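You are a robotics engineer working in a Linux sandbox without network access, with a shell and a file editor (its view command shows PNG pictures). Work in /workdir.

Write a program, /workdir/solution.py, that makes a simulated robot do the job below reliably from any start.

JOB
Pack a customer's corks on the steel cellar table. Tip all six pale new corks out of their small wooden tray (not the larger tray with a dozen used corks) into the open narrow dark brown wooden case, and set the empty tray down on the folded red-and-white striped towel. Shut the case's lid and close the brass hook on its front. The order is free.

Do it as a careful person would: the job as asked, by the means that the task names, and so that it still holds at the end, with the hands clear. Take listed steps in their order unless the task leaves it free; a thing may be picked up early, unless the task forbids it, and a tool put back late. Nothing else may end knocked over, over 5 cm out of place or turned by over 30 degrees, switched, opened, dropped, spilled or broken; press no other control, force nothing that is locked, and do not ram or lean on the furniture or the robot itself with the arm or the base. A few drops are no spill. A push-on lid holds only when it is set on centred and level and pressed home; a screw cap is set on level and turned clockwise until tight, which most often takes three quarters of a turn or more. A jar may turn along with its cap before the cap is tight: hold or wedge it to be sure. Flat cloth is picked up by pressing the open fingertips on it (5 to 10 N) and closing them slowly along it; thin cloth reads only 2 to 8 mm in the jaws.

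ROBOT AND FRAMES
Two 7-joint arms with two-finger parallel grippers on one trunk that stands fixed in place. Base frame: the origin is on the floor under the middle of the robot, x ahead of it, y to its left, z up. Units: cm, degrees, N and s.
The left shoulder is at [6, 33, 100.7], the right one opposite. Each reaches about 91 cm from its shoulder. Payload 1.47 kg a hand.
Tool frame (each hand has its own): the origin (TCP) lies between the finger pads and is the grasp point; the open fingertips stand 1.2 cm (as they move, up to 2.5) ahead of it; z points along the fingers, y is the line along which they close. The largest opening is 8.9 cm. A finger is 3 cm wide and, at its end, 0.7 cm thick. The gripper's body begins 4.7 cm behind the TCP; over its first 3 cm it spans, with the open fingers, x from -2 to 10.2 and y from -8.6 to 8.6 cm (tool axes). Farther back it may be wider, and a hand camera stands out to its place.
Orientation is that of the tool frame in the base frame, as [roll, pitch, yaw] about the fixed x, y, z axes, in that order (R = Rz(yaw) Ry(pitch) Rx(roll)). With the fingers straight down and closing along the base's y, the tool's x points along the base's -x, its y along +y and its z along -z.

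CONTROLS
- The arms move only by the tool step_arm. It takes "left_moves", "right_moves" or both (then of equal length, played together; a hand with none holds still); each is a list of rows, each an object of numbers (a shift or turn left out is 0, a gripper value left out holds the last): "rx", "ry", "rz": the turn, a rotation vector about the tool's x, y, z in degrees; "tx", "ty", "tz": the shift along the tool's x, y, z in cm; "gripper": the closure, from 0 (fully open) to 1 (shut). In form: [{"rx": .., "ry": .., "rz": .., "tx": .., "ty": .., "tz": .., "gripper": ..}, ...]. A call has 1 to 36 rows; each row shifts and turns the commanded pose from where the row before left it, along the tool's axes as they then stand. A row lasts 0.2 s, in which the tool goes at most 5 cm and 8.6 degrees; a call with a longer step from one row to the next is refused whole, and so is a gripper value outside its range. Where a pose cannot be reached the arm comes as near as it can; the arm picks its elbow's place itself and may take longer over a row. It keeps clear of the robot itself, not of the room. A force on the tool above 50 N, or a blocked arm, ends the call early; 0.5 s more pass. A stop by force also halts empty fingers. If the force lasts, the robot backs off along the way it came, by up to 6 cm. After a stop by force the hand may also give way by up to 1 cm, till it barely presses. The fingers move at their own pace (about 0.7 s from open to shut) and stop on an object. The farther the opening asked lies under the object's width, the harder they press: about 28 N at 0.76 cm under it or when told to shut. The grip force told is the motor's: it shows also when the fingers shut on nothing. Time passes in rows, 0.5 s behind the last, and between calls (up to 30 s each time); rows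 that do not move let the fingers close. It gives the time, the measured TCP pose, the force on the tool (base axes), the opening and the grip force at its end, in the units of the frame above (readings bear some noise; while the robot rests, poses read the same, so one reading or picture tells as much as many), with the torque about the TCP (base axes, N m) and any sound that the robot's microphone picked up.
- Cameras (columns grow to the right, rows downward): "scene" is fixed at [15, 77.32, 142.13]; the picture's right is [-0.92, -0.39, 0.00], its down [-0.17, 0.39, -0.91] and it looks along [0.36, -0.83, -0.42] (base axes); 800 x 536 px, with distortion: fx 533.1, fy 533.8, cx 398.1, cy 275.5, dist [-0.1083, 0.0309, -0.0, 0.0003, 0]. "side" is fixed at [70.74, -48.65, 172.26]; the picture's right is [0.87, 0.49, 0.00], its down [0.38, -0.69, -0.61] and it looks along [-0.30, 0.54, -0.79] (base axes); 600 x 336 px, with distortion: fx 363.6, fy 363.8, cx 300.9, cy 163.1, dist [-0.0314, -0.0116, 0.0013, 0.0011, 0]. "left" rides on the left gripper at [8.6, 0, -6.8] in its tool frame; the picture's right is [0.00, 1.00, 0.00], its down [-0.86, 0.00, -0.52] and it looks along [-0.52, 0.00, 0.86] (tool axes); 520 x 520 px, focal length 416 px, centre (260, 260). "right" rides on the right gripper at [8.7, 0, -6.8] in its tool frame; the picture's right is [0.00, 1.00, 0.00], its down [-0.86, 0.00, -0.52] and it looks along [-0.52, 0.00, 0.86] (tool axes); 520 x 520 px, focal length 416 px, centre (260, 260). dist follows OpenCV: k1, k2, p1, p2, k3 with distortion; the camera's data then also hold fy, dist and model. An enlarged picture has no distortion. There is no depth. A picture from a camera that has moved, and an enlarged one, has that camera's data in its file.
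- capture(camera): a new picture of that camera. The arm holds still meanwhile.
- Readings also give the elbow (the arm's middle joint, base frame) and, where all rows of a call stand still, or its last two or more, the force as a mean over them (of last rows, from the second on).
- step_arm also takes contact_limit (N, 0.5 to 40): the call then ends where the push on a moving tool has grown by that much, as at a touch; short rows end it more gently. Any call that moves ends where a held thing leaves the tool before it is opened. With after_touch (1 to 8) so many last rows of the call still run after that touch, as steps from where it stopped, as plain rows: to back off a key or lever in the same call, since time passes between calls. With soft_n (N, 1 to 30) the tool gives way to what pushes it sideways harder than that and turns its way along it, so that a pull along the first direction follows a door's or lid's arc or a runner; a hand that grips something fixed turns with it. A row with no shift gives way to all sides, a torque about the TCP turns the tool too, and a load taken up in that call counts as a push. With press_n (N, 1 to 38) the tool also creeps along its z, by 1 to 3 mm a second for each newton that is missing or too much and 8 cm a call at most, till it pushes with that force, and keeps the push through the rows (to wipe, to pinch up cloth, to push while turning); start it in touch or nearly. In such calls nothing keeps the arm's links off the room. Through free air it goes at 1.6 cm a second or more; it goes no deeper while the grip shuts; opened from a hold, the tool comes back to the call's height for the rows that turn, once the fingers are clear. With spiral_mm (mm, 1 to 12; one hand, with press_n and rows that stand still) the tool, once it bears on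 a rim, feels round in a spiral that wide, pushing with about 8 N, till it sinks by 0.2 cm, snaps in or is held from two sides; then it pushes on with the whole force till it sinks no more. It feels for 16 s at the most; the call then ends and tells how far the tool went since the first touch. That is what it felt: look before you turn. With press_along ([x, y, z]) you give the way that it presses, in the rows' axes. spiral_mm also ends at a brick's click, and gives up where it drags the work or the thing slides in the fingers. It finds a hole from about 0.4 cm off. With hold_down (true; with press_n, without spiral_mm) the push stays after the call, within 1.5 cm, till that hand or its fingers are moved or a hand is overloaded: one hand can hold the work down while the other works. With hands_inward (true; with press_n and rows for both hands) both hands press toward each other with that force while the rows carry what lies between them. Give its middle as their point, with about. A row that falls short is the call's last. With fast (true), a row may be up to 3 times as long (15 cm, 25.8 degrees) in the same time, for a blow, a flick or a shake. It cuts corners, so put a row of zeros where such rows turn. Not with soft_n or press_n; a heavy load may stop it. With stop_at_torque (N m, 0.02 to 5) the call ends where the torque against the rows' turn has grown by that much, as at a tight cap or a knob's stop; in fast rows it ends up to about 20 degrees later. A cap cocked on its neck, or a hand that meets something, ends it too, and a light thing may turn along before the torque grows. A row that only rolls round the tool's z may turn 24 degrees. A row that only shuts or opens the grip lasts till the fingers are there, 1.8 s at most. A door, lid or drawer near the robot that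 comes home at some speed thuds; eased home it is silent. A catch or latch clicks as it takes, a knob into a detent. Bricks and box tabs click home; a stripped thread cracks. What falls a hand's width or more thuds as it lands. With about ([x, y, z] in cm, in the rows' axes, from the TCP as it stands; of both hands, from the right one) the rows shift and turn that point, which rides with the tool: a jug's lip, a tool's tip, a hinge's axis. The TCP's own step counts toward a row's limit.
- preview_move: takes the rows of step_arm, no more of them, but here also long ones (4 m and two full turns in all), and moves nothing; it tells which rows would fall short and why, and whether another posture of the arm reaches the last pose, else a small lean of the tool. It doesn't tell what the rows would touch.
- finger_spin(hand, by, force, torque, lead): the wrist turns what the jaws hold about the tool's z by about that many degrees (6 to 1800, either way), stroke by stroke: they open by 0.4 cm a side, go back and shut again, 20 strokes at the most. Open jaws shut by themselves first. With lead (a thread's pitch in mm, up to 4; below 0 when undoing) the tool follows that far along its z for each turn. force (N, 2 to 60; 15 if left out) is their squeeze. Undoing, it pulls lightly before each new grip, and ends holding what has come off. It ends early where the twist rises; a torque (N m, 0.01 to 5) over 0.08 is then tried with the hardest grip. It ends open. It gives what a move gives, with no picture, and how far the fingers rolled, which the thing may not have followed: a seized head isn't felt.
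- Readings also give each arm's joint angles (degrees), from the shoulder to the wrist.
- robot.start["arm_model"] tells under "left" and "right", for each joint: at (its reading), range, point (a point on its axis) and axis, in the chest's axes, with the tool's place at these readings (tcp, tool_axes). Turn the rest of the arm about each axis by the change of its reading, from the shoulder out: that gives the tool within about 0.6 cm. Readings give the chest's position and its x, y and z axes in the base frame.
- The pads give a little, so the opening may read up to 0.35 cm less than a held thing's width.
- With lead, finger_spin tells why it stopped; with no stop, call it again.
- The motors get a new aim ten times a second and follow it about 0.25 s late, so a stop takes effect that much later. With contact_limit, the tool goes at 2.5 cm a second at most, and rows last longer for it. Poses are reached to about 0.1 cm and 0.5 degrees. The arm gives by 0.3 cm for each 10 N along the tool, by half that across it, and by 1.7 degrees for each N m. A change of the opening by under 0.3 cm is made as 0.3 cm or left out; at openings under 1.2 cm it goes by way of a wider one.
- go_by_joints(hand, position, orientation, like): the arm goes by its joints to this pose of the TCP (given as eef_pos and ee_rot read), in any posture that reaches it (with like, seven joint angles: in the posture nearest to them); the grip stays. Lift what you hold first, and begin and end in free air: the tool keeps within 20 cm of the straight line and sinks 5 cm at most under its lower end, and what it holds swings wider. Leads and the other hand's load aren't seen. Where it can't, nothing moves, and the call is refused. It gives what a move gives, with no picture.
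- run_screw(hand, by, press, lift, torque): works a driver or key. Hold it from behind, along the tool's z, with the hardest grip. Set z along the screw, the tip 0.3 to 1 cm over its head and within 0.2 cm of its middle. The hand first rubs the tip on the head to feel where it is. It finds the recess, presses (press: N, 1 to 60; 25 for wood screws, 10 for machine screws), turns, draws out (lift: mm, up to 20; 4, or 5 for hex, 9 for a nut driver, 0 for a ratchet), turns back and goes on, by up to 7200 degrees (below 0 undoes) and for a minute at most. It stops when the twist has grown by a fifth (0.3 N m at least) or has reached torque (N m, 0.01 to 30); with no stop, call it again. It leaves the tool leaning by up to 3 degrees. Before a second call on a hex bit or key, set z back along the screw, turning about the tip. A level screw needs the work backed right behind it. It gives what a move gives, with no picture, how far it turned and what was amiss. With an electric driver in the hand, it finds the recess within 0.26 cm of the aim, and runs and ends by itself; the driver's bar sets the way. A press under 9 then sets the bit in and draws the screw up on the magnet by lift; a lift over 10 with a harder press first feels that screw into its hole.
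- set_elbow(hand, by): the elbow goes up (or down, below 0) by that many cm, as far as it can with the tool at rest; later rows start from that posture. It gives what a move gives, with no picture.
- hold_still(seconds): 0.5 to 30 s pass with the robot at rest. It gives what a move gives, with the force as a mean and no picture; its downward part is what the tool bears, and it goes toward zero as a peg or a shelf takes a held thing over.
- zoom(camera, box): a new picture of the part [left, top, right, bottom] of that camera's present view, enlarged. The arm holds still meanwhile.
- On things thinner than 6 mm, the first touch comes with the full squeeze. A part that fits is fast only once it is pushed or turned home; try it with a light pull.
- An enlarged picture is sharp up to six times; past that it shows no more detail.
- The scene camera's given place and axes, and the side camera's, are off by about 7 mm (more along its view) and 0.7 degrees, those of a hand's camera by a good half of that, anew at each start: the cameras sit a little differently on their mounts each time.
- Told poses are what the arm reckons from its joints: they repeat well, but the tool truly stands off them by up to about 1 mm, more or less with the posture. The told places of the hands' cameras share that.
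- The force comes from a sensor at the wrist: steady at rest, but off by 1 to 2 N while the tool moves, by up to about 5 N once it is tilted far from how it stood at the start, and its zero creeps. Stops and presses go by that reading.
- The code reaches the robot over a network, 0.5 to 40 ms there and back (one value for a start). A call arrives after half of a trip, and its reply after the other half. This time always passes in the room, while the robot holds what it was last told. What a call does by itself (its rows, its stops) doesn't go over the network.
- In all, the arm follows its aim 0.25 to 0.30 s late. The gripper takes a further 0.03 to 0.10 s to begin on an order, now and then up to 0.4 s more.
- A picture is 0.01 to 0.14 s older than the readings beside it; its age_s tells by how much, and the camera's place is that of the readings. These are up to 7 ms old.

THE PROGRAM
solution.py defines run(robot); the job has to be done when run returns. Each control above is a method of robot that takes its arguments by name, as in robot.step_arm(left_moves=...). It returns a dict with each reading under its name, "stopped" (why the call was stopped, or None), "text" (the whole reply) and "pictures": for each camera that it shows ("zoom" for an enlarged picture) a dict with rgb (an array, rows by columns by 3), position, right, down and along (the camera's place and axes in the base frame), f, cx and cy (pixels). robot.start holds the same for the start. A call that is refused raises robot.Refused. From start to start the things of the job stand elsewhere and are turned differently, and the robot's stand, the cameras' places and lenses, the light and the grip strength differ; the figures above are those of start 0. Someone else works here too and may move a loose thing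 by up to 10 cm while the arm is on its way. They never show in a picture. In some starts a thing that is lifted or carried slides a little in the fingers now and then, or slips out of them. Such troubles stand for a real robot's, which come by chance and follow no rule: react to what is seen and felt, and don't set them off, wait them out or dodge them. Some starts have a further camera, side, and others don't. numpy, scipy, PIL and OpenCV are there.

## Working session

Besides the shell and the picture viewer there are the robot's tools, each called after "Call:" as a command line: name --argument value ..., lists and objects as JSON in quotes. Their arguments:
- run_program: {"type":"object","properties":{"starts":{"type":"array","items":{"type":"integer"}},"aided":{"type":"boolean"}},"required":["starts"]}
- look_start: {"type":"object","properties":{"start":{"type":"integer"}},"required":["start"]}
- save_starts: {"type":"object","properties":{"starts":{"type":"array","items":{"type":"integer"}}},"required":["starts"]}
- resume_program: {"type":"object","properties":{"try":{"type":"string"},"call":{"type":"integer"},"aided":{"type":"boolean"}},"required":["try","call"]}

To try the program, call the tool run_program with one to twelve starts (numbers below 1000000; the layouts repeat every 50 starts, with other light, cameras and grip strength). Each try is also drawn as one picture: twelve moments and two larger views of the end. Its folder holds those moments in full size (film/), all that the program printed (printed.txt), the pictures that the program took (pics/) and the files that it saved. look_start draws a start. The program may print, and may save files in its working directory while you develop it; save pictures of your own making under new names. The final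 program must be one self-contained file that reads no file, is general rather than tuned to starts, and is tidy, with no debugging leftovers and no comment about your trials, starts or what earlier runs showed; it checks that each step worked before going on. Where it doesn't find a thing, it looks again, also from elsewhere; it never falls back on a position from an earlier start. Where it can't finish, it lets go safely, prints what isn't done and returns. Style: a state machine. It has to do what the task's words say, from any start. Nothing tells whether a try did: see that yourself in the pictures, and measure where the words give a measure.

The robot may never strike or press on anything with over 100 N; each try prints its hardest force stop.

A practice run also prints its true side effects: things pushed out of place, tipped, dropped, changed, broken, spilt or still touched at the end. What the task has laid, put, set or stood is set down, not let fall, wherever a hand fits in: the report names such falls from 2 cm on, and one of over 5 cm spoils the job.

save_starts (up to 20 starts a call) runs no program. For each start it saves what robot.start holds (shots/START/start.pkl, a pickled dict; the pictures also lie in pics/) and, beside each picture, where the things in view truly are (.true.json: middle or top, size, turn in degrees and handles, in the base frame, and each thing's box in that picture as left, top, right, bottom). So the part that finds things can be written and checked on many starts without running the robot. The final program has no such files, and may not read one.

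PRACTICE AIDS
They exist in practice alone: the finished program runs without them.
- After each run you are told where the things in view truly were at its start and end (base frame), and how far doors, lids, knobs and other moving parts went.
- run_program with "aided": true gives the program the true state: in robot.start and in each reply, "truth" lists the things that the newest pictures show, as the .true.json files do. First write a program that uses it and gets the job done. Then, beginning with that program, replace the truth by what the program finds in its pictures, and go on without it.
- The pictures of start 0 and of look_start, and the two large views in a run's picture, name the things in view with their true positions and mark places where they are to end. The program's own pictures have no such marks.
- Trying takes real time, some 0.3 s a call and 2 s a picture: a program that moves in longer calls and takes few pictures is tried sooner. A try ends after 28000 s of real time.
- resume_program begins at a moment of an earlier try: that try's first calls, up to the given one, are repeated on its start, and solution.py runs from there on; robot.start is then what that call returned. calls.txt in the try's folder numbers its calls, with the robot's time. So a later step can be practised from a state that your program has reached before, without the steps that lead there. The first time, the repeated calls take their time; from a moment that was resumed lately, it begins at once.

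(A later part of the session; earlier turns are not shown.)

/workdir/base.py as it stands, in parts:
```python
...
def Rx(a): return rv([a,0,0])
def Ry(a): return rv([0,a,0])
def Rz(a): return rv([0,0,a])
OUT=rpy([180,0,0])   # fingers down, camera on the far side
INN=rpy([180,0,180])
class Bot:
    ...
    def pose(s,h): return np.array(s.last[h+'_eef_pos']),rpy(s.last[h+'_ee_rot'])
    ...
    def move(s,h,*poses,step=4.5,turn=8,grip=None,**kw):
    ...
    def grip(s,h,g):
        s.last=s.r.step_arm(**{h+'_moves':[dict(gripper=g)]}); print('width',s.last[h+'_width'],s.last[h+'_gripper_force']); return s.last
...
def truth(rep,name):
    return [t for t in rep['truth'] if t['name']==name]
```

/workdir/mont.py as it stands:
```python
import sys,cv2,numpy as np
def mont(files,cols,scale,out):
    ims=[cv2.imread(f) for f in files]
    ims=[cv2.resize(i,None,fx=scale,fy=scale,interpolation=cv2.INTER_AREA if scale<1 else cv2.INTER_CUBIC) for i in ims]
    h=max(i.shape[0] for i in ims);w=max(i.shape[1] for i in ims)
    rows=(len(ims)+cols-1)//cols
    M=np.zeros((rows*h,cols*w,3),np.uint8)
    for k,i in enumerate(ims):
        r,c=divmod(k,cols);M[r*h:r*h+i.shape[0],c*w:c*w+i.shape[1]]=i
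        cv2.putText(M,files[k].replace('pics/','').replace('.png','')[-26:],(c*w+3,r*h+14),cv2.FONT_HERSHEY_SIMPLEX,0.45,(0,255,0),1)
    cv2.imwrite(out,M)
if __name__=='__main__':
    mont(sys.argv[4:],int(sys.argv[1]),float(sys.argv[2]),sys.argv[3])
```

View /workdir/v/a.png

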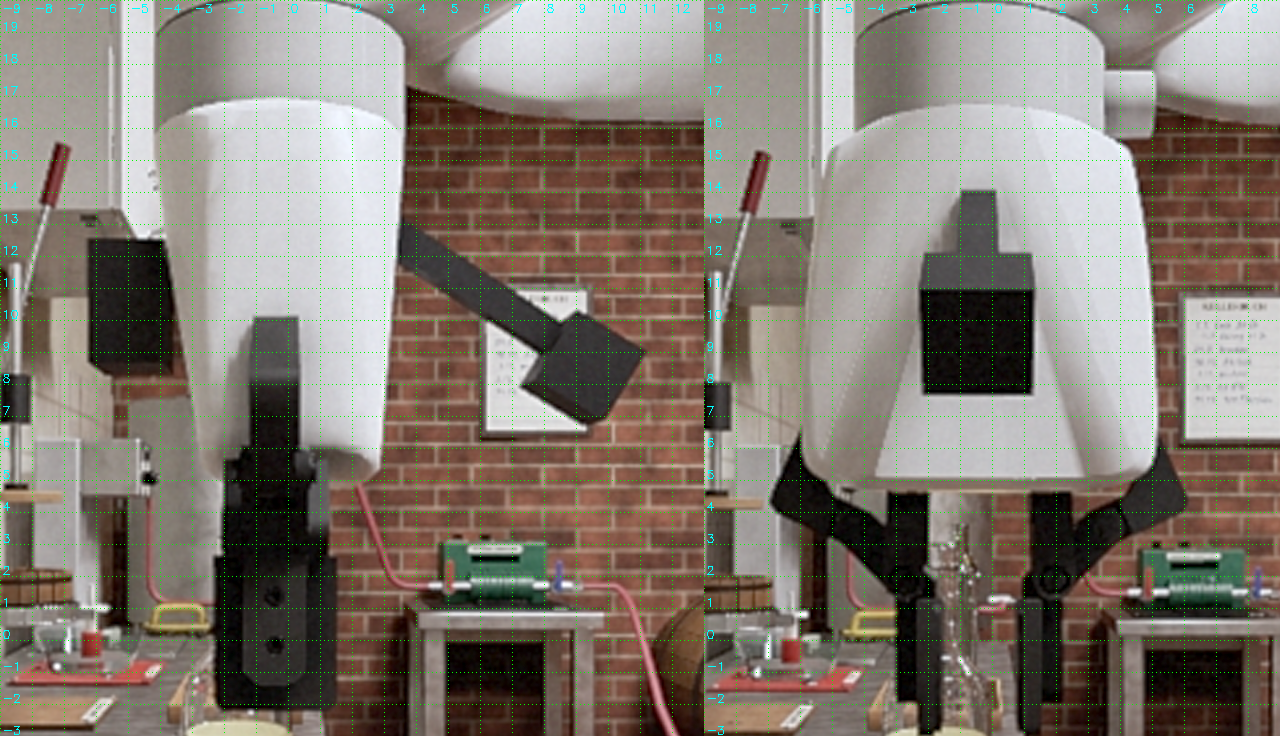

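```bash
cd /workdir; cat > proto.py <<'E'
def T(R=np.eye(3),p=(0,0,0)):
    M=np.eye(4);M[:3,:3]=R;M[:3,3]=p;return M
def pr(M): return M[:3,3],M[:3,:3]
inv=np.linalg.inv
def sd(a): return np.sin(np.radians(a))
def cd(a): return np.cos(np.radians(a))
def leftgrip(u0=2.8,lam=62):
    s,c=sd(lam),cd(lam)
    R=np.array([[0,-c,s],[-1,0,0],[0,-s,-c]]).T
    return T(R,np.array([-6.2,u0,.65])-2.45*R[:,2]+1.6*R[:,0])
def pour(th,psiE=30,kapE=4,YE=4,XE=-1.3,a=6.5,b=7.5):
    w=np.clip((th-65)/35,0,1); w=w*w*(3-2*w)
    R=Rz(8+(psiE-8)*w)@Rx(kapE*w)@Ry(th)
    lip=np.array([-1.5+(XE+1.5)*w,1.0+(YE-1.0)*w,0])
    low=min((R@[0,y,z])[2] for y in(-b,b) for z in(0,-2.2))
    lip[2]=8.3-low
    return T(R,lip-R@[a,0,2.2])
def show(b,cam):
    r=b.r.capture(camera=cam)
    for t in r.get('truth',[]):
        if t['name']=='cork tray': print('   tray',t['centre'],t['yaw'],t['tilt'])
        if 'now' in t and 'case' in t['name']: print('   ',t['name'],t['now'])
    return r
def run(robot):
    b=Bot(robot); S=robot.start
    t=truth(S,'cork tray')[0]; c=truth(S,'presentation case')[0]; w=truth(S,'folded tea towel')[0]
    C=T(Rz(c['yaw']+90),c['centre'][:2]+[88])
    y=(t['yaw']+45)%90-45; short=round((t['yaw']-y)/90)%2==0
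    if short: H=T(Rz(y-90),t['centre'][:2]+[88]); GR=T(INN,[0,-7.2,3.2]); turn=90-y
    else: H=T(Rz(y+180),t['centre'][:2]+[88]); GR=T(Rz(90)@INN,[6.2,0,3.2]); turn=-180-y
    up=lambda M,d:T(p=[0,0,d])@M
    G=H@GR
    b.move('right',pr(up(G,16)),grip=0.82)
    show(b,'right')
    b.move('right',pr(up(G,5)),step=3);show(b,'right')
    b.move('right',pr(G),step=1,contact_limit=5)
    b.grip('right',1); show(b,'right')
    b.move('right',pr(up(G,2)),step=0.7);show(b,'right')
    b.move('right',pr(up(G,10.5)),step=1.5);show(b,'right')
    H2=T(np.eye(3),[min(C[0,3]-(3 if short else 5),55),C[1,3],98.5])
    n=36;P=[]
    for i in range(1,n+1):
        s=i/n;s=s*s*(3-2*s)
        P.append(pr(T(Rz(turn*s)@H[:3,:3],up(H,10.5)[:3,3]*(1-s)+s*H2[:3,3])@GR))
    b.move('right',*P);show(b,'right')
    GL=leftgrip()
    b.move('left',pr(up(H2@GL@T(p=[0,0,-9]),6)),grip=0.82);show(b,'left')
    b.move('left',pr(H2@GL@T(p=[0,0,-4])),step=2);show(b,'left')
    b.move('left',pr(H2@GL),step=1,contact_limit=4);show(b,'left')
    b.grip('left',1);print(b.last['left_force'],b.last['right_force'])
    b.grip('right',0.82);show(b,'left')
    b.move('right',pr(up(H2@GR,6)),step=2)
    p,R=b.pose('right')
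    b.move('right',(p+[-3,-14,8],Rz(-90)@INN),([C[0,3]-8,C[1,3]-20,116],Rz(25)@Ry(-40)@OUT),grip=0)
    show(b,'right');show(b,'left')
    b.move('left',pr(C@pour(15)@GL),step=1.2,turn=3)
    for lo,hi in((15,35),(35,55),(55,90),(90,115)):
        b.move('left',*[pr(C@pour(th)@GL) for th in np.arange(lo+2.5,hi+1,2.5)]);print(b.last['text'][-200:] if 'sound' in b.last['text'] else '')
        show(b,'right')
    show(b,'left')
    b.move('left',*[pr(up(C@pour(th),(115-th)/40)@GL) for th in np.arange(110,-1,-5)])
    W=T(np.eye(3),w['centre'][:2]+[89.7])
    b.move('left',pr(up(W,9)@GL),step=2.5);show(b,'left')
    b.move('left',pr(up(W,1.5)@GL),step=2)
    b.move('left',pr(up(W,-1.5)@GL),step=0.4,contact_limit=3)
    b.grip('left',0.8)
    b.move('left',pr(T(*b.pose('left')[::-1])@T(p=[0,0,-5])),step=1.5)
    p,R=b.pose('left'); b.move('left',(p+[0,0,10],R),grip=0);show(b,'left')
    b.move('right',([C[0,3]-4,C[1,3],112],Ry(-42)@OUT));show(b,'right')
E
cat base.py proto.py > solution.py
```

```text
(no output)
```

Call:
run_program --starts '[0]' --aided true

```text
start 0: the program ran to its end; ended at 63 s after 47 calls; force stops 0; side effects: none; picture: runs/006_start0/film.png
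truly, at the start (base frame, cm): cork tray middle [49.1, -19.2, 89.1], turned 6.0 degrees; presentation case middle [54.7, 3.0, 91.7], turned -90.0 degrees; new cork middle [44.9, -22.4, 90.8], turned -44.0 degrees; new cork middle [49.4, -22.0, 90.8], turned 9.0 degrees; new cork middle [53.9, -21.5, 90.8], turned 62.0 degrees; new cork middle [44.3, -16.9, 90.8], turned -9.0 degrees; new cork middle [48.8, -16.4, 90.8], turned 87.0 degrees; new cork middle [53.3, -16.0, 90.8], turned -140.0 degrees; folded tea towel middle [61.2, 27.4, 88.8], turned -89.0 degrees; sommelier case lid middle [62.7, 2.9, 100.9], turned to 105.0 degrees (shut 0.0, open 105.0); sommelier case hook middle [48.2, 4.6, 92.6], turned to 70.0 degrees (shut 0.0, open 70.0)
truly, at the end (base frame, cm): cork tray middle [61.2, 27.2, 90.8], turned 90.0 degrees; presentation case middle [56.7, 3.7, 91.7], turned -99.0 degrees; new cork middle [59.5, 3.4, 91.0], turned 166.0 degrees; new cork middle [59.4, 6.3, 89.8], turned 52.0 degrees; new cork middle [60.0, 13.5, 89.8], turned 94.0 degrees; new cork middle [53.7, 7.6, 89.8], turned 172.0 degrees; new cork middle [59.8, 8.8, 90.9], turned 112.0 degrees; new cork middle [58.9, 10.8, 89.9], turned 101.0 degrees; folded tea towel middle [61.2, 27.4, 88.8], turned -90.0 degrees; sommelier case lid middle [64.6, 2.5, 100.9], turned to 105.0 degrees (shut 0.0, open 105.0); sommelier case hook middle [50.5, 6.3, 92.6], turned to 70.0 degrees (shut 0.0, open 70.0); used cork middle [81.2, 21.0, 90.8], turned -22.0 degrees; used cork middle [81.2, 15.0, 90.8], turned -171.0 degrees; used cork middle [81.2, 3.0, 90.8], turned -48.0 degrees; used cork middle [81.2, 9.0, 90.8], turned -95.0 degrees; used cork middle [87.2, 21.0, 90.8], turned -12.0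 degrees
truly, parts that move: sommelier case lid turns from 0 (shut) to 105 (open) degrees: 105 at the start, 105 to 105 on the way, 105 at the end; sommelier case hook turns from 0 (shut) to 70 (open) degrees: 70 at the start, 70 to 70 on the way, 70 at the end; cork mill drawer slides from 0 (shut) to 120 (open) mm: 0 at the start, 0 to 0 on the way, 0 at the end; cork mill front roller turns from 0 (shut) to 360 (open) degrees: 0 at the start, 0 to 0 on the way, 0 at the end
[-0.08 -0.01  0.03] 0.4 q [47.3, -21.3, -31.0, 143.4, 65.9, 55.3, -97.8] F [-0.5, -0.1, -1.5] t 36.0
left at [ 43.01   6.88 106.2 ] err [ 0.12  0.08 -0.02] 0.6 q [46.5, -11.6, -36.6, 131.0, 65.2, 73.3, -79.4] F [0.0, 0.3, -1.8] t 38.2

   tray [47.3, 3.3, 100.7] 99.0 35
    sommelier case lid 105.0
    sommelier case hook 70.0
left at [ 46.21   7.3  108.62] err [-0.01  0.03  0.07] 0.1 q [43.5, 3.8, -41.6, 117.2, 71.8, 94.9, -64.7] F [-0.1, 0.2, -2.0] t 40.3

   tray [48.4, 3.4, 102.2] 98.0 56
    sommelier case lid 105.0
    sommelier case hook 70.0
left at [ 52.7   10.01 109.61] err [-0.06  0.02 -0.03] 0.2 q [36.9, 10.6, -42.2, 117.7, 89.3, 98.4, -34.8] F [-0.3, -0.1, -1.2] t 43.7

   tray [52.3, 5.5, 103.2] 116.0 90
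    sommelier case lid 105.0
    sommelier case hook 70.0
left at [ 57.2   13.05 108.12] err [ 0.07 -0.06 -0.05] 0.2 q [31.5, 21.7, -42.8, 116.2, 103.6, 108.5, -16.5] F [0.0, -0.2, -1.3] t 46.3

   tray [55.0, 7.4, 103.2] 120.0 115
    sommelier case lid 105.0
    sommelier case hook 70.0
   tray [55.1, 7.4, 103.2] 120.0 115
    sommelier case lid 105.0
    sommelier case hook 70.0
left at [ 39.96   6.46 102.49] err [-0.08  0.06  0.1 ] 0.6 q [49.0, -28.4, -27.3, 149.6, 68.2, 42.1, -108.8] F [-0.1, 0.2, -1.5] t 51.6
left at [ 55.07  31.53 102.06] err [ 0.07 -0.08  0.15] 0.5 q [24.1, 25.5, -57.4, 101.7, 68.3, 109.2, -133.3] F [0.1, -0.4, -1.6] t 54.6
   tray [61.3, 27.1, 99.5] 90.0 1
    sommelier case lid 105.0
    sommelier case hook 70.0
left at [54.95 31.65 94.39] err [-0.05  0.04 -0.02] 0.4 q [21.9, 32.6, -54.6, 106.0, 71.6, 106.8, -141.8] F [0.0, -0.1, -1.2] t 56.0
STOP stopped in row 5 (left hand): the force on the tool changed by as much as was asked; the commanded pose now lies on the row's line, as far along as the tool got
left at [55.   31.66 93.14] err [0.   0.05 1.73] 0.7 q [20.8, 33.9, -53.4, 106.2, 72.1, 106.4, -143.3] F [-0.1, 0.3, 0.1] t 57.6
width 1.79 0.1
left at [55.03 36.05 95.5 ] err [0.03 0.08 0.01] 0.1 q [14.3, 34.8, -53.3, 100.0, 69.5, 111.5, -142.3] F [0.4, -0.2, 0.0] t 59.9
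left at [ 54.99  36.04 105.56] err [-0.04 -0.01  0.06] 0.2 q [15.6, 26.9, -56.2, 93.9, 67.7, 116.3, -131.3] F [0.2, -0.3, 0.7] t 61.0
   tray [61.2, 27.2, 90.8] 90.0 0
    sommelier case lid 105.0
    sommelier case hook 70.0
right at [ 50.74   2.97 112.06] err [ 0.04 -0.03  0.06] 0.2 q [-2.4, -4.2, 48.7, 108.7, -36.0, 49.1, 65.0] F [0.3, -0.9, 0.1] t 62.9
   tray [61.2, 27.2, 90.8] 90.0 0
    sommelier case lid 105.0
    sommelier case hook 70.0
```

```bash
cd /workdir; grep -v sommelier runs/006_start0/printed.txt | head -48 | cut -c1-190; P=runs/006_start0/pics; python3 mont.py 5 0.65 v/a.png $(ls $P/*.png | grep -v 000_)
```

```text
right at [ 41.91 -19.92 107.25] err [-0.03  0.03  0.05] 0.3 q [28.4, -18.8, -7.2, 118.4, -2.1, 80.4, -73.9] F [-0.3, -0.1, 0.2] t 2.8
   tray [49.1, -19.2, 89.1] 6.0 0
right at [ 42.01 -19.96  96.16] err [ 0.07 -0.01 -0.04] 0.4 q [28.0, -16.5, -7.3, 134.7, -2.7, 61.4, -73.9] F [-0.4, -0.2, 0.3] t 4.2
   tray [49.1, -19.2, 89.1] 6.0 0
right at [ 41.87 -20.02  91.22] err [-0.07 -0.07  0.02] 0.5 q [27.8, -13.1, -7.7, 140.2, -2.0, 52.7, -74.2] F [-0.6, 0.2, 0.2] t 6.8
width 0.6 27.7
   tray [49.1, -19.2, 89.1] 6.0 0
right at [ 41.96 -19.98  93.2 ] err [ 0.02 -0.03  0.  ] 0.4 q [27.8, -14.2, -7.7, 137.6, -1.9, 56.8, -74.7] F [-0.2, -0.1, -1.4] t 8.9
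   tray [49.1, -19.1, 91.0] 6.0 1
right at [ 41.88 -19.82 101.72] err [-0.06  0.13  0.02] 0.3 q [27.7, -18.6, -6.5, 127.4, -2.4, 71.1, -73.9] F [-0.4, 0.1, -2.4] t 10.7
   tray [49.0, -19.0, 99.5] 6.0 1
right at [ 51.82  -4.26 101.77] err [ 0.12 -0.06  0.07] 0.2 q [35.5, 12.2, -3.8, 93.6, 0.8, 74.0, -148.3] F [-0.4, -0.1, -2.2] t 18.4
   tray [51.8, 3.0, 99.6] 90.0 1
left at [ 45.56  15.25 111.93] err [ 0.06  0.09 -0.01] 0.5 q [40.7, -19.8, -38.7, 126.1, 52.7, 73.9, -103.9] F [0.0, -0.1, 0.0] t 21.8
   tray [51.8, 3.0, 99.5] 90.0 1
left at [ 45.42  10.67 103.53] err [-0.08 -0.07 -0.06] 0.4 q [44.1, -13.6, -36.8, 134.2, 61.9, 64.6, -115.7] F [-0.7, -0.1, -0.4] t 23.4
   tray [51.8, 3.0, 99.5] 90.0 1
left at [ 45.47   7.21 101.75] err [-0.03 -0.    0.04] 0.1 q [46.5, -10.0, -34.4, 134.3, 67.5, 61.4, -117.7] F [-0.1, 0.2, 0.0] t 25.6
   tray [51.8, 3.0, 99.5] 90.0 1
width 0.6 27.7
[0.5, -0.3, 0.0] [-1.2, 0.7, -2.2]
width 1.61 0.0
   tray [51.7, 3.0, 99.3] 90.0 1
right at [ 51.72  -4.18 107.74] err [0.02 0.02 0.04] 0.1 q [34.9, 12.8, -3.2, 82.8, 0.8, 84.5, -148.2] F [-0.5, 0.0, -0.2] t 29.3
right at [ 46.69 -16.99 116.04] err [-0.01  0.01  0.04] 0.3 q [21.5, -35.9, -0.8, 134.4, 3.3, 41.8, -6.1] F [0.0, -0.3, -0.2] t 34.2
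   tray [51.7, 3.0, 99.3] 90.0 1
   tray [51.7, 3.0, 99.3] 90.0 1
left at [ 40.65   6.49 102.72] err [-0.08 -0.01  0.03] 0.4 q [47.3, -21.3, -31.0, 143.4, 65.9, 55.3, -97.8] F [-0.5, -0.1, -1.5] t 36.0
left at [ 43.01   6.88 106.2 ] err [ 0.12  0.08 -0.02] 0.6 q [46.5, -11.6, -36.6, 131.0, 65.2, 73.3, -79.4] F [0.0, 0.3, -1.8] t 38.2

   tray [47.3, 3.3, 100.7] 99.0 35
left at [ 46.21   7.3  108.62] err [-0.01  0.03  0.07] 0.1 q [43.5, 3.8, -41.6, 117.2, 71.8, 94.9, -64.7] F [-0.1, 0.2, -2.0] t 40.3

   tray [48.4, 3.4, 102.2] 98.0 56
left at [ 52.7   10.01 109.61] err [-0.06  0.02 -0.03] 0.2 q [36.9, 10.6, -42.2, 117.7, 89.3, 98.4, -34.8] F [-0.3, -0.1, -1.2] t 43.7

   tray [52.3, 5.5, 103.2] 116.0 90
left at [ 57.2   13.05 108.12] err [ 0.07 -0.06 -0.05] 0.2 q [31.5, 21.7, -42.8, 116.2, 103.6, 108.5, -16.5] F [0.0, -0.2, -1.3] t 46.3

   tray [55.0, 7.4, 103.2] 120.0 115
   tray [55.1, 7.4, 103.2] 120.0 115
left at [ 39.96   6.46 102.49] err [-0.08  0.06  0.1 ] 0.6 q [49.0, -28.4, -27.3, 149.6, 68.2, 42.1, -108.8] F [-0.1, 0.2, -1.5] t 51.6
left at [ 55.07  31.53 102.06] err [ 0.07 -0.08  0.15] 0.5 q [24.1, 25.5, -57.4, 101.7, 68.3, 109.2, -133.3] F [0.1, -0.4, -1.6] t 54.6
   tray [61.3, 27.1, 99.5] 90.0 1
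left at [54.95 31.65 94.39] err [-0.05  0.04 -0.02] 0.4 q [21.9, 32.6, -54.6, 106.0, 71.6, 106.8, -141.8] F [0.0, -0.1, -1.2] t 56.0
STOP stopped in row 5 (left hand): the force on the tool changed by as much as was asked; the commanded pose now lies on the row's line, as far along as the tool got
left at [55.   31.66 93.14] err [0.   0.05 1.73] 0.7 q [20.8, 33.9, -53.4, 106.2, 72.1, 106.4, -143.3] F [-0.1, 0.3, 0.1] t 57.6
width 1.79 0.1
```

View /workdir/v/a.png

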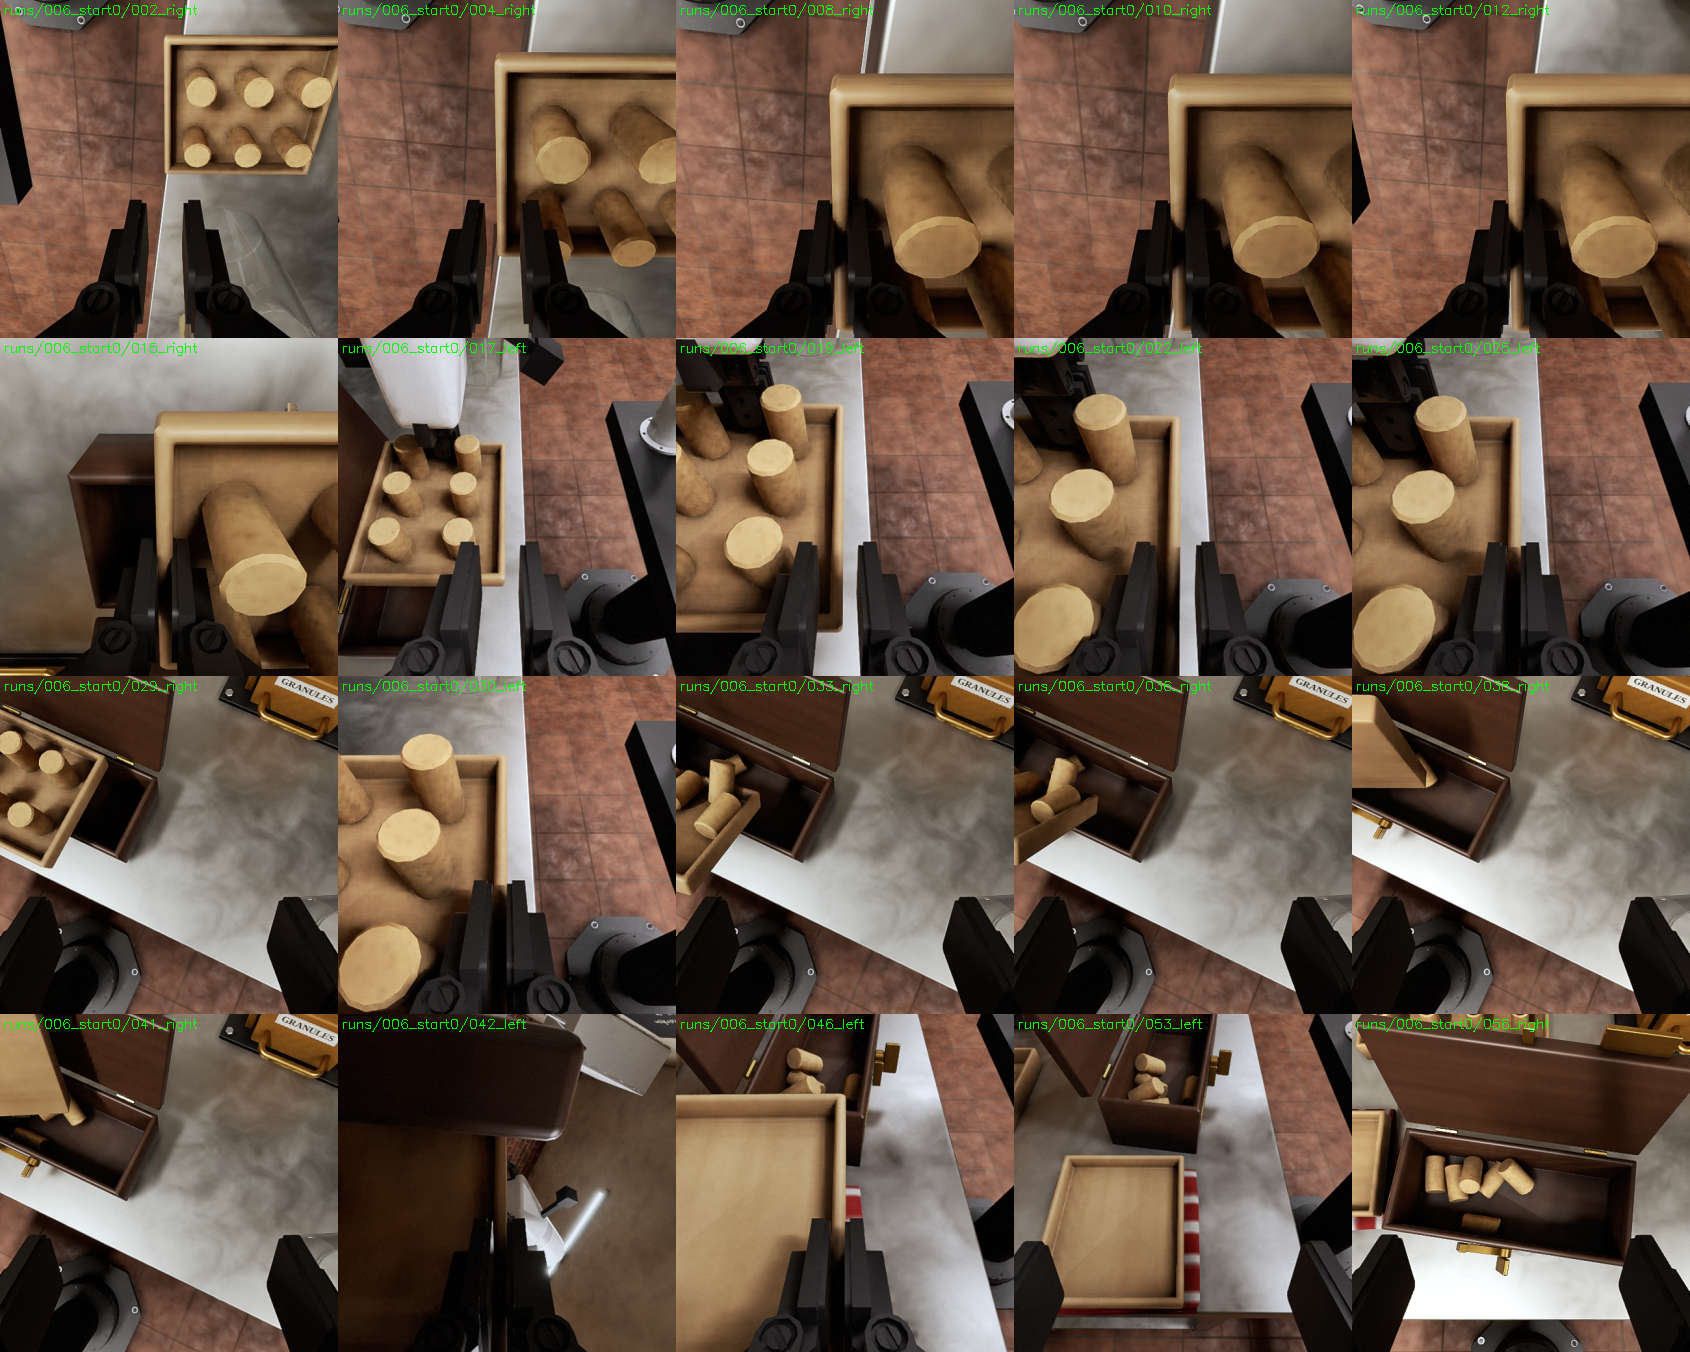

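```bash
cd /workdir; python3 - <<'E'
s=open('proto.py').read()
open('common.py','w').write(s[:s.index('def run(robot)')].replace("        if 'now' in t","        if t['name']=='presentation case': print('   case',t['centre'],t['yaw'],t['tilt'])\n        if 'now' in t").replace("print('   ',t['name'],t['now'])","print('   ',t['name'][-4:],t['now'])"))
E
cat > lid.py <<'E'
def ahead(w): return 2.5-1.3*(w/8.9)**2.2
def fork(al,be,w,depth,off=0):
    r=np.array([-cd(al),0,sd(al)]);n=np.array([sd(al),0,cd(al)])
    Q=np.array([5.7,-7.5,7.5])+13*r+1.1*n
    t=np.array([cd(be),0,-sd(be)]);m=np.array([sd(be),0,cd(be)])
    R=np.array([[0,1,0],m,t]).T
    return T(R,Q+(depth-ahead(w))*t+off*m)
def hookpose(phi,pitch=35,back=0):
    R=Ry(pitch-90)@OUT
    y,z=1.25+0.62*cd(phi)+0*sd(phi),4.0
    c=np.array([-5.85-back,y*cd(phi)+z*sd(phi),4.5-y*sd(phi)+z*cd(phi)-0.55*sd(phi)])
    return T(R,c-2.5*R[:,2]-1.6*R[:,0])
def run(robot):
    b=Bot(robot); S=robot.start
    c=truth(S,'presentation case')[0]
    C=T(Rz(c['yaw']+90),c['centre'][:2]+[88])
    b.move('left',([35,32,118],INN))
    F=C@fork(105,42,8.9,1.2,-3.6)
    b.move('right',([40,-15,120],Rz(-90)@INN),pr(F@T(p=[0,0,-5])))
    show(b,'right')
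    b.move('right',pr(F),step=1);show(b,'right')
    for a0,a1 in((105,92),(92,84),(84,76),(76,66)):
        b.move('right',*[pr(C@fork(a,42,8.9,1.2,-4.2)) for a in np.linspace(a0,a1,5)]);show(b,'right')
    robot.hold_still(seconds=2);show(b,'right')
    r=b.move('right',pr(C@fork(66,42,8.9,-8,-4.2)),step=1);print(r['text'][-300:]);show(b,'right')
    show(b,'scene')
E
cat base.py common.py lid.py > solution.py
```

```text
(no output)
```

Call:
run_program --starts '[7]' --aided true

```text
start 7: the program ran to its end; ended at 22 s after 18 calls; force stops 0; side effects: none; picture: runs/007_start7/film.png
truly, at the start (base frame, cm): cork tray middle [63.6, -19.8, 89.1], turned 174.0 degrees; presentation case middle [71.3, 3.0, 91.7], turned -90.0 degrees; new cork middle [68.4, -17.5, 90.8], turned 124.0 degrees; new cork middle [63.9, -17.0, 90.8], turned 176.0 degrees; new cork middle [59.4, -16.5, 90.8], turned -131.0 degrees; new cork middle [67.8, -23.1, 90.8], turned 159.0 degrees; new cork middle [63.3, -22.6, 90.8], turned -105.0 degrees; new cork middle [58.8, -22.1, 90.8], turned 28.0 degrees; folded tea towel middle [71.3, 25.0, 88.8], turned 90.0 degrees; sommelier case lid middle [79.3, 3.0, 100.9], turned to 105.0 degrees (shut 0.0, open 105.0); sommelier case hook middle [64.8, 4.7, 92.6], turned to 70.0 degrees (shut 0.0, open 70.0)
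truly, at the end (base frame, cm): cork tray middle [63.6, -19.8, 89.1], turned 174.0 degrees; presentation case middle [70.8, 2.9, 91.7], turned -89.0 degrees; new cork middle [68.4, -17.5, 90.8], turned 124.0 degrees; new cork middle [63.9, -17.0, 90.8], turned 176.0 degrees; new cork middle [59.4, -16.5, 90.8], turned -131.0 degrees; new cork middle [67.8, -23.1, 90.8], turned 159.0 degrees; new cork middle [63.3, -22.6, 90.8], turned -105.0 degrees; new cork middle [58.8, -22.1, 90.8], turned 28.0 degrees; folded tea towel middle [71.3, 25.0, 88.8], turned 90.0 degrees; sommelier case lid middle [70.8, 2.8, 96.3], turned to -0.0 degrees (shut 0.0, open 105.0); sommelier case hook middle [64.3, 4.4, 92.6], turned to 70.0 degrees (shut 0.0, open 70.0); cork mill front roller middle [93.4, -22.0, 106.4], turned to 0.0 degrees (shut 0.0, open 360.0); measuring jug middle [67.8, -37.9, 95.2], turned -90.0 degrees; cork mill drawer middle [91.0, -22.0, 92.2], slid to 0.0 (shut 0.0, open 12.0); cork mill rear roller middle [97.7, -22.0, 106.4], turned to 0.0 degrees (shut 0.0, open 360.0); used cork middle [97.8, 3.0, 90.8], turned -48.0 degrees
truly, parts that move: sommelier case lid turns from 0 (shut) to 105 (open) degrees: 105 at the start, -0 to 105 on the way, -0 at the end; sommelier case hook turns from 0 (shut) to 70 (open) degrees: 70 at the start, 70 to 70 on the way, 70 at the end; cork mill front roller turns from 0 (shut) to 360 (open) degrees: 0 at the start, 0 to 0 on the way, 0 at the end; cork mill rear roller turns from 0 (shut) to 360 (open) degrees: 0 at the start, 0 to 0 on the way, 0 at the end; cork mill drawer slides from 0 (shut) to 120 (open) mm: 0 at the start, 0 to 0 on the way, 0 at the end
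left at [ 35.01  32.   117.97] err [ 0.01  0.   -0.03] 0.1 q [35.1, -34.3, -19.6, 109.8, -11.0, 102.7, -163.8] F [0.4, -0.5, -0.2] t 1.8
right at [ 75.28  -4.47 108.39] err [-0.02  0.03 -0.05] 0.4 q [31.4, 26.9, -7.7, 81.5, -30.9, 31.4, -43.1] F [0.6, 0.1, -0.2] t 6.7
   tray [63.6, -19.8, 89.1] 174.0 0
   case [71.3, 3.0, 91.7] -90.0 0
     lid 105.0
    hook 70.0
right at [ 79.05  -4.56 105.01] err [ 0.03 -0.06 -0.09] 0.5 q [30.4, 35.3, -9.6, 74.8, -27.7, 27.9, -45.8] F [0.0, -0.2, -0.2] t 8.5
   tray [63.6, -19.8, 89.1] 174.0 0
   case [71.3, 3.0, 91.7] -90.0 0
     lid 105.0
    hook 70.0
right at [ 75.71  -4.45 105.53] err [-0.03  0.05  0.2 ] 0.2 q [33.9, 28.7, -11.7, 83.8, -31.2, 26.9, -41.1] F [0.9, -0.2, 2.2] t 10.1
   tray [63.6, -19.8, 89.1] 174.0 0
   case [71.3, 3.0, 91.7] -90.0 0
     lid 95.7
    hook 70.0
right at [ 73.95  -4.44 105.75] err [0.03 0.06 0.33] 0.5 q [35.8, 25.3, -12.9, 88.6, -33.7, 25.8, -38.3] F [0.5, 0.3, 4.5] t 11.7
   tray [63.6, -19.8, 89.1] 174.0 0
   case [71.3, 3.0, 91.7] -90.0 0
     lid 87.7
    hook 70.0
right at [ 72.05  -4.49 105.72] err [-0.06  0.01  0.46] 0.6 q [37.6, 21.9, -13.9, 93.4, -36.4, 24.9, -35.5] F [-0.9, 0.2, 8.4] t 13.4
   tray [63.6, -19.8, 89.1] 174.0 0
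   case [71.3, 3.0, 91.7] -90.0 0
     lid 79.2
    hook 70.0
right at [ 69.85  -4.52 103.83] err [-0.06 -0.02 -0.87] 1.4 q [38.7, 19.4, -13.9, 98.6, -38.0, 24.6, -33.5] F [-0.6, -0.3, -1.2] t 15.8
   tray [63.6, -19.8, 89.1] 174.0 0
   case [70.9, 2.9, 91.7] -88.0 0
     lid 26.7
    hook 70.0
   tray [63.6, -19.8, 89.1] 174.0 0
   case [70.9, 2.9, 91.7] -88.0 0
     lid 26.8
    hook 70.0
right at [ 63.17  -4.61 110.89] err [ 0.1  -0.11  0.03] 0.4 q [43.0, 4.7, -12.5, 106.1, -41.7, 33.2, -30.6] F [0.1, -0.1, -0.2] t 21.7
ht_gripper_force: 0.1
right_joint angles: [43.0, 4.7, -12.5, 106.1, -41.7, 33.2, -30.6]
right_elbow: [12.29, -28.7, 129.5]
right joints allow a turn about the tool's z of: [200.0, -140.0]
chest position: [-0.0, -0.0, 100.69]
chest axes: [[1.0, 0.0, 0.0], [0.0, 1.0, 0.0], [0.0, 0.0, 1.0]]
heard: thud
   tray [63.6, -19.8, 89.1] 174.0 0
   case [70.8, 2.9, 91.7] -89.0 0
     lid -0.0
    hook 70.0
   tray [63.6, -19.8, 89.1] 174.0 0
   case [70.8, 2.9, 91.7] -89.0 0
     lid -0.0
    hook 70.0
```

```bash
cd /workdir; cat > lid.py <<'E'
def ahead(w):
    return 2.5-5.5*(np.sqrt(1-(0.7/5.5)**2*0)-np.sqrt(1-(w/2/6.9)**2))
LIDPTS=np.array([(r,n) for r in np.arange(4,11.21,.1) for n in(0,1.6)]+[(r,n) for r in np.arange(11.2,13.01,.1) for n in(.9,1.3)])
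def fork(al,be,depth,play=0.3,extra=0):
    r=np.array([-cd(al),0,sd(al)]);n=np.array([sd(al),0,cd(al)])
    K=np.array([5.7,-7.5,7.5])+13*r+1.1*n
    t=np.array([cd(be),0,-sd(be)]);m=np.array([sd(be),0,cd(be)])
    P=np.outer(LIDPTS[:,0]-13,r)+np.outer(LIDPTS[:,1]-1.1,n)
    M=(P@m)[P@t<depth+0.2]
    lo,hi=M.min()-play,M.max()+play
    w=min(8.8,hi-lo+extra); mid=hi+extra/2-w/2
    R=np.array([[0,1,0],m,t]).T
    return T(R,K+(depth-ahead(w))*t+mid*m),w
def hookpose(phi,pitch=45,back=0):
    R=Ry(pitch-90)@OUT
    y,z=1.25,4.3
    c=np.array([-5.85-back,y*cd(phi)+z*sd(phi)+0.62,4.5-y*sd(phi)+z*cd(phi)-0.85*sd(pitch)/cd(pitch)])
    return T(R,c-2.5*R[:,2]-1.6*R[:,0])
def gmove(b,h,PW,**kw):
    rows=b.rows(h,[pr(P) for P,w in PW],5,8.5,b.pose(h)); assert len(rows)==len(PW)
    for r,(P,w) in zip(rows,PW): r['gripper']=float(np.clip(1-w/8.88,0,1))
    b.last=b.r.step_arm(**{h+'_moves':rows},**kw); r=b.last
    print(h,r[h+'_eef_pos'],'err',np.round(r[h+'_eef_pos']-PW[-1][0][:3,3],2),'w',r[h+'_width'],round(PW[-1][1],2),'F',r[h+'_force'],r[h+'_joint angles'],r.get('heard'),r['stopped'])
def run(robot):
    b=Bot(robot); S=robot.start
    c=truth(S,'presentation case')[0]
    C=T(Rz(c['yaw']+90),c['centre'][:2]+[88])
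    b.move('left',([35,32,118],INN))
    be=lambda a:np.interp(a,[0,60,105],[50,53,55])
    dp=lambda a:np.interp(a,[0,15,50,78,105],[1.3,1.4,2.6,2.9,3.6])
    F,w=fork(105,55,3.6,extra=1.5);F=C@F
    b.move('right',([40,-15,120],Rz(-90)@INN),pr(F@T(p=[0,0,-7])),grip=1-w/8.88)
    show(b,'right')
    b.move('right',pr(F),step=1);show(b,'right')
    for a0,a1 in((105,92),(92,80),(80,60),(60,30),(30,10),(10,-3)):
        PW=[fork(max(a,0),be(a),dp(a)) for a in np.linspace(a0,a1,int((a0-a1)/2.5)+1)]
        PW=[(C@T(p=[0,0,min(0,a)*.2])@P,w) for (P,w),a in zip(PW,np.linspace(a0,a1,len(PW)))]
        gmove(b,'right',PW);show(b,'right')
    p,R=b.pose('right')
    r=b.move('right',(p+[-1,0,1],R),(p+[-3,0,8],R),step=1.5);print(r.get('heard'));show(b,'right')
    b.move('right',([C[0,3]-14,C[1,3]-14,116],Rz(-90)@INN),grip=0)
    b.move('right',pr(C@T(p=[-3,0,10])@hookpose(82)),grip=1);show(b,'right')
    b.move('right',pr(C@hookpose(82,back=2.5)),step=2);show(b,'right')
    b.move('right',pr(C@hookpose(82)),step=.7);show(b,'right')
    for a0,a1 in((82,60),(60,30),(30,8),(8,-4)):
        r=b.move('right',*[pr(C@hookpose(a)) for a in np.linspace(a0,a1,5)]);print(r.get('heard'));show(b,'right')
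    b.move('right',pr(C@hookpose(8)),pr(C@T(p=[-4,1,6])@hookpose(8)),step=1.5,grip=1);show(b,'right')
    b.grip('right',0);show(b,'right')
    print(robot.preview_move(right_moves=[dict(tz=60)]))
E
sed -i "s/        if t\['name'\]=='cork tray': print.*/        pass/" common.py
python3 - <<'E'
s=open('/workdir/common.py').read()
i=s.index('def show')
s=s[:i]+'''def show(b,cam):
    r=b.r.capture(camera=cam);o='      '
    for t in r.get('truth',[]):
        if t['name'] in('presentation case','cork tray'): o+=f" {t['name'][-4:]} {t['centre']} {t['yaw']} {t['tilt']}"
        if 'now' in t and 'case' in t['name']: o+=f" {t['name'][-4:]} {t['now']}"
    print(o);return r
'''
open('/workdir/common.py','w').write(s)
E
cat base.py common.py lid.py > solution.py
```

```text
(no output)
```

Call:
run_program --starts '[8]' --aided true

```text
start 8: the program ran to its end; ended at 41 s after 39 calls; force stops 0; side effects: none; picture: runs/008_start8/film.png
truly, at the start (base frame, cm): cork tray middle [59.8, -35.7, 89.1], turned -2.0 degrees; presentation case middle [45.4, -7.0, 91.7], turned -90.0 degrees; new cork middle [55.2, -38.3, 90.8], turned -52.0 degrees; new cork middle [59.7, -38.5, 90.8], turned 1.0 degrees; new cork middle [64.2, -38.6, 90.8], turned 54.0 degrees; new cork middle [55.4, -32.7, 90.8], turned -17.0 degrees; new cork middle [59.9, -32.9, 90.8], turned 80.0 degrees; new cork middle [64.4, -33.0, 90.8], turned -147.0 degrees; folded tea towel middle [45.4, 15.0, 88.8], turned 90.0 degrees; sommelier case lid middle [53.4, -7.1, 100.9], turned to 105.0 degrees (shut 0.0, open 105.0); sommelier case hook middle [38.9, -5.4, 92.6], turned to 70.0 degrees (shut 0.0, open 70.0); measuring jug middle [41.9, -47.9, 95.2], turned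 -90.0 degrees
truly, at the end (base frame, cm): cork tray middle [59.8, -35.7, 89.1], turned -2.0 degrees; presentation case middle [45.4, -7.4, 91.7], turned -89.0 degrees; new cork middle [55.2, -38.3, 90.8], turned -52.0 degrees; new cork middle [59.7, -38.5, 90.8], turned 1.0 degrees; new cork middle [64.2, -38.6, 90.8], turned 54.0 degrees; new cork middle [55.4, -32.7, 90.8], turned -17.0 degrees; new cork middle [59.9, -32.9, 90.8], turned 80.0 degrees; new cork middle [64.4, -33.0, 90.8], turned -147.0 degrees; folded tea towel middle [45.4, 15.0, 88.8], turned 90.0 degrees; sommelier case lid middle [45.3, -7.5, 96.3], turned to -0.0 degrees (shut 0.0, open 105.0); sommelier case hook middle [38.9, -7.1, 94.1], turned to 0.0 degrees (shut 0.0, open 70.0); used cork middle [71.9, -1.0, 90.8], turned -95.0 degrees; used cork middle [71.9, -7.0, 90.8], turned -48.0 degrees; used cork middle [71.9, 5.0, 90.8], turned -171.0 degrees; used cork middle [71.9, 11.0, 90.8], turned -22.0 degrees
truly, parts that move: sommelier case lid turns from 0 (shut) to 105 (open) degrees: 105 at the start, -0 to 105 on the way, -0 at the end; sommelier case hook turns from 0 (shut) to 70 (open) degrees: 70 at the start, -0 to 70 on the way, 0 at the end
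40.9, 150.7, -17.1, 38.2, 68.4] F [-0.7, -0.5, 0.4] t 39.4
       tray [59.8, -35.7, 89.1] -2.0 0 case [45.4, -7.4, 91.7] -89.0 0  lid -0.0 hook 0.0
width 8.87 0.0
       tray [59.8, -35.7, 89.1] -2.0 0 case [45.4, -7.4, 91.7] -89.0 0  lid -0.0 hook 0.0
{'stopped': None, 'text': 'every row is in reach', 'every row is in reach': '', 'truth': [{'name': 'cork tray', 'centre': [59.8, -35.7, 89.1], 'size': [15.0, 13.0, 2.2], 'yaw': -2.0, 'tilt': 0, 'foot_top_z': [88.0, 90.2]}, {'name': 'presentation case', 'centre': [45.4, -7.4, 91.7], 'size': [25.0, 11.0, 7.5], 'yaw': -89.0, 'tilt': 0, 'foot_top_z': [88.0, 95.5]}, {'name': 'new cork', 'centre': [55.2, -38.3, 90.8], 'size': [2.4, 2.3, 4.4], 'yaw': -52.0, 'tilt': 0, 'foot_top_z': [88.6, 93.0]}, {'name': 'new cork', 'centre': [59.7, -38.5, 90.8], 'size': [2.4, 2.3, 4.4], 'yaw': 1.0, 'tilt': 0, 'foot_top_z': [88.6, 93.0]}, {'name': 'new cork', 'centre': [64.2, -38.6, 90.8], 'size': [2.4, 2.3, 4.4], 'yaw': 54.0, 'tilt': 0, 'foot_top_z': [88.6, 93.0]}, {'name': 'new cork', 'centre': [55.4, -32.7, 90.8], 'size': [2.4, 2.3, 4.4], 'yaw': -17.0, 'tilt': 0, 'foot_top_z': [88.6, 93.0]}, {'name': 'new cork', 'centre': [59.9, -32.9, 90.8], 'size': [2.4, 2.3, 4.4], 'yaw': 80.0, 'tilt': 0, 'foot_top_z': [88.6, 93.0]}, {'name': 'new cork', 'centre': [64.4, -33.0, 90.8], 'size': [2.4, 2.3, 4.4], 'yaw': -147.0, 'tilt': 0, 'foot_top_z': [88.6, 93.0]}, {'name': 'folded tea towel', 'centre': [45.4, 15.0, 88.8], 'size': [15.8, 16.4, 1.7], 'yaw': 90.0, 'tilt': 0, 'foot_top_z': [87.9, 89.7]}, {'name': 'sommelier case lid', 'centre': [45.3, -7.5, 96.3], 'handles': [[39.2, -15.1, 96.6]], 'moves': 'turns', 'axis': [-0.02, 1.0, 0.0], 'pivot': [51.1, -7.3, 95.5], 'now': -0.0, 'shut_open': [0.0, 105.0]}, {'name': 'sommelier case hook', 'centre': [38.9, -7.1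, 94.1], 'handles': [[37.9, -7.6, 92.5]], 'moves': 'turns', 'axis': [-1.0, -0.02, 0.0], 'pivot': [39.9, -7.5, 92.5], 'now': 0.0, 'shut_open': [0.0, 70.0]}, {'name': 'used cork', 'centre': [71.9, -1.0, 90.8], 'size': [2.4, 2.3, 4.4], 'yaw': -95.0, 'tilt': 0, 'foot_top_z': [88.6, 93.0]}, {'name': 'used cork', 'centre': [71.9, -7.0, 90.8], 'size': [2.4, 2.3, 4.4], 'yaw': -48.0, 'tilt': 0, 'foot_top_z': [88.6, 93.0]}, {'name': 'used cork', 'centre': [71.9, 5.0, 90.8], 'size': [2.4, 2.3, 4.4], 'yaw': -171.0, 'tilt': 0, 'foot_top_z': [88.6, 93.0]}, {'name': 'used cork', 'centre': [71.9, 11.0, 90.8], 'size': [2.4, 2.3, 4.4], 'yaw': -22.0, 'tilt': 0, 'foot_top_z': [88.6, 93.0]}], 'pictures': {}}
```

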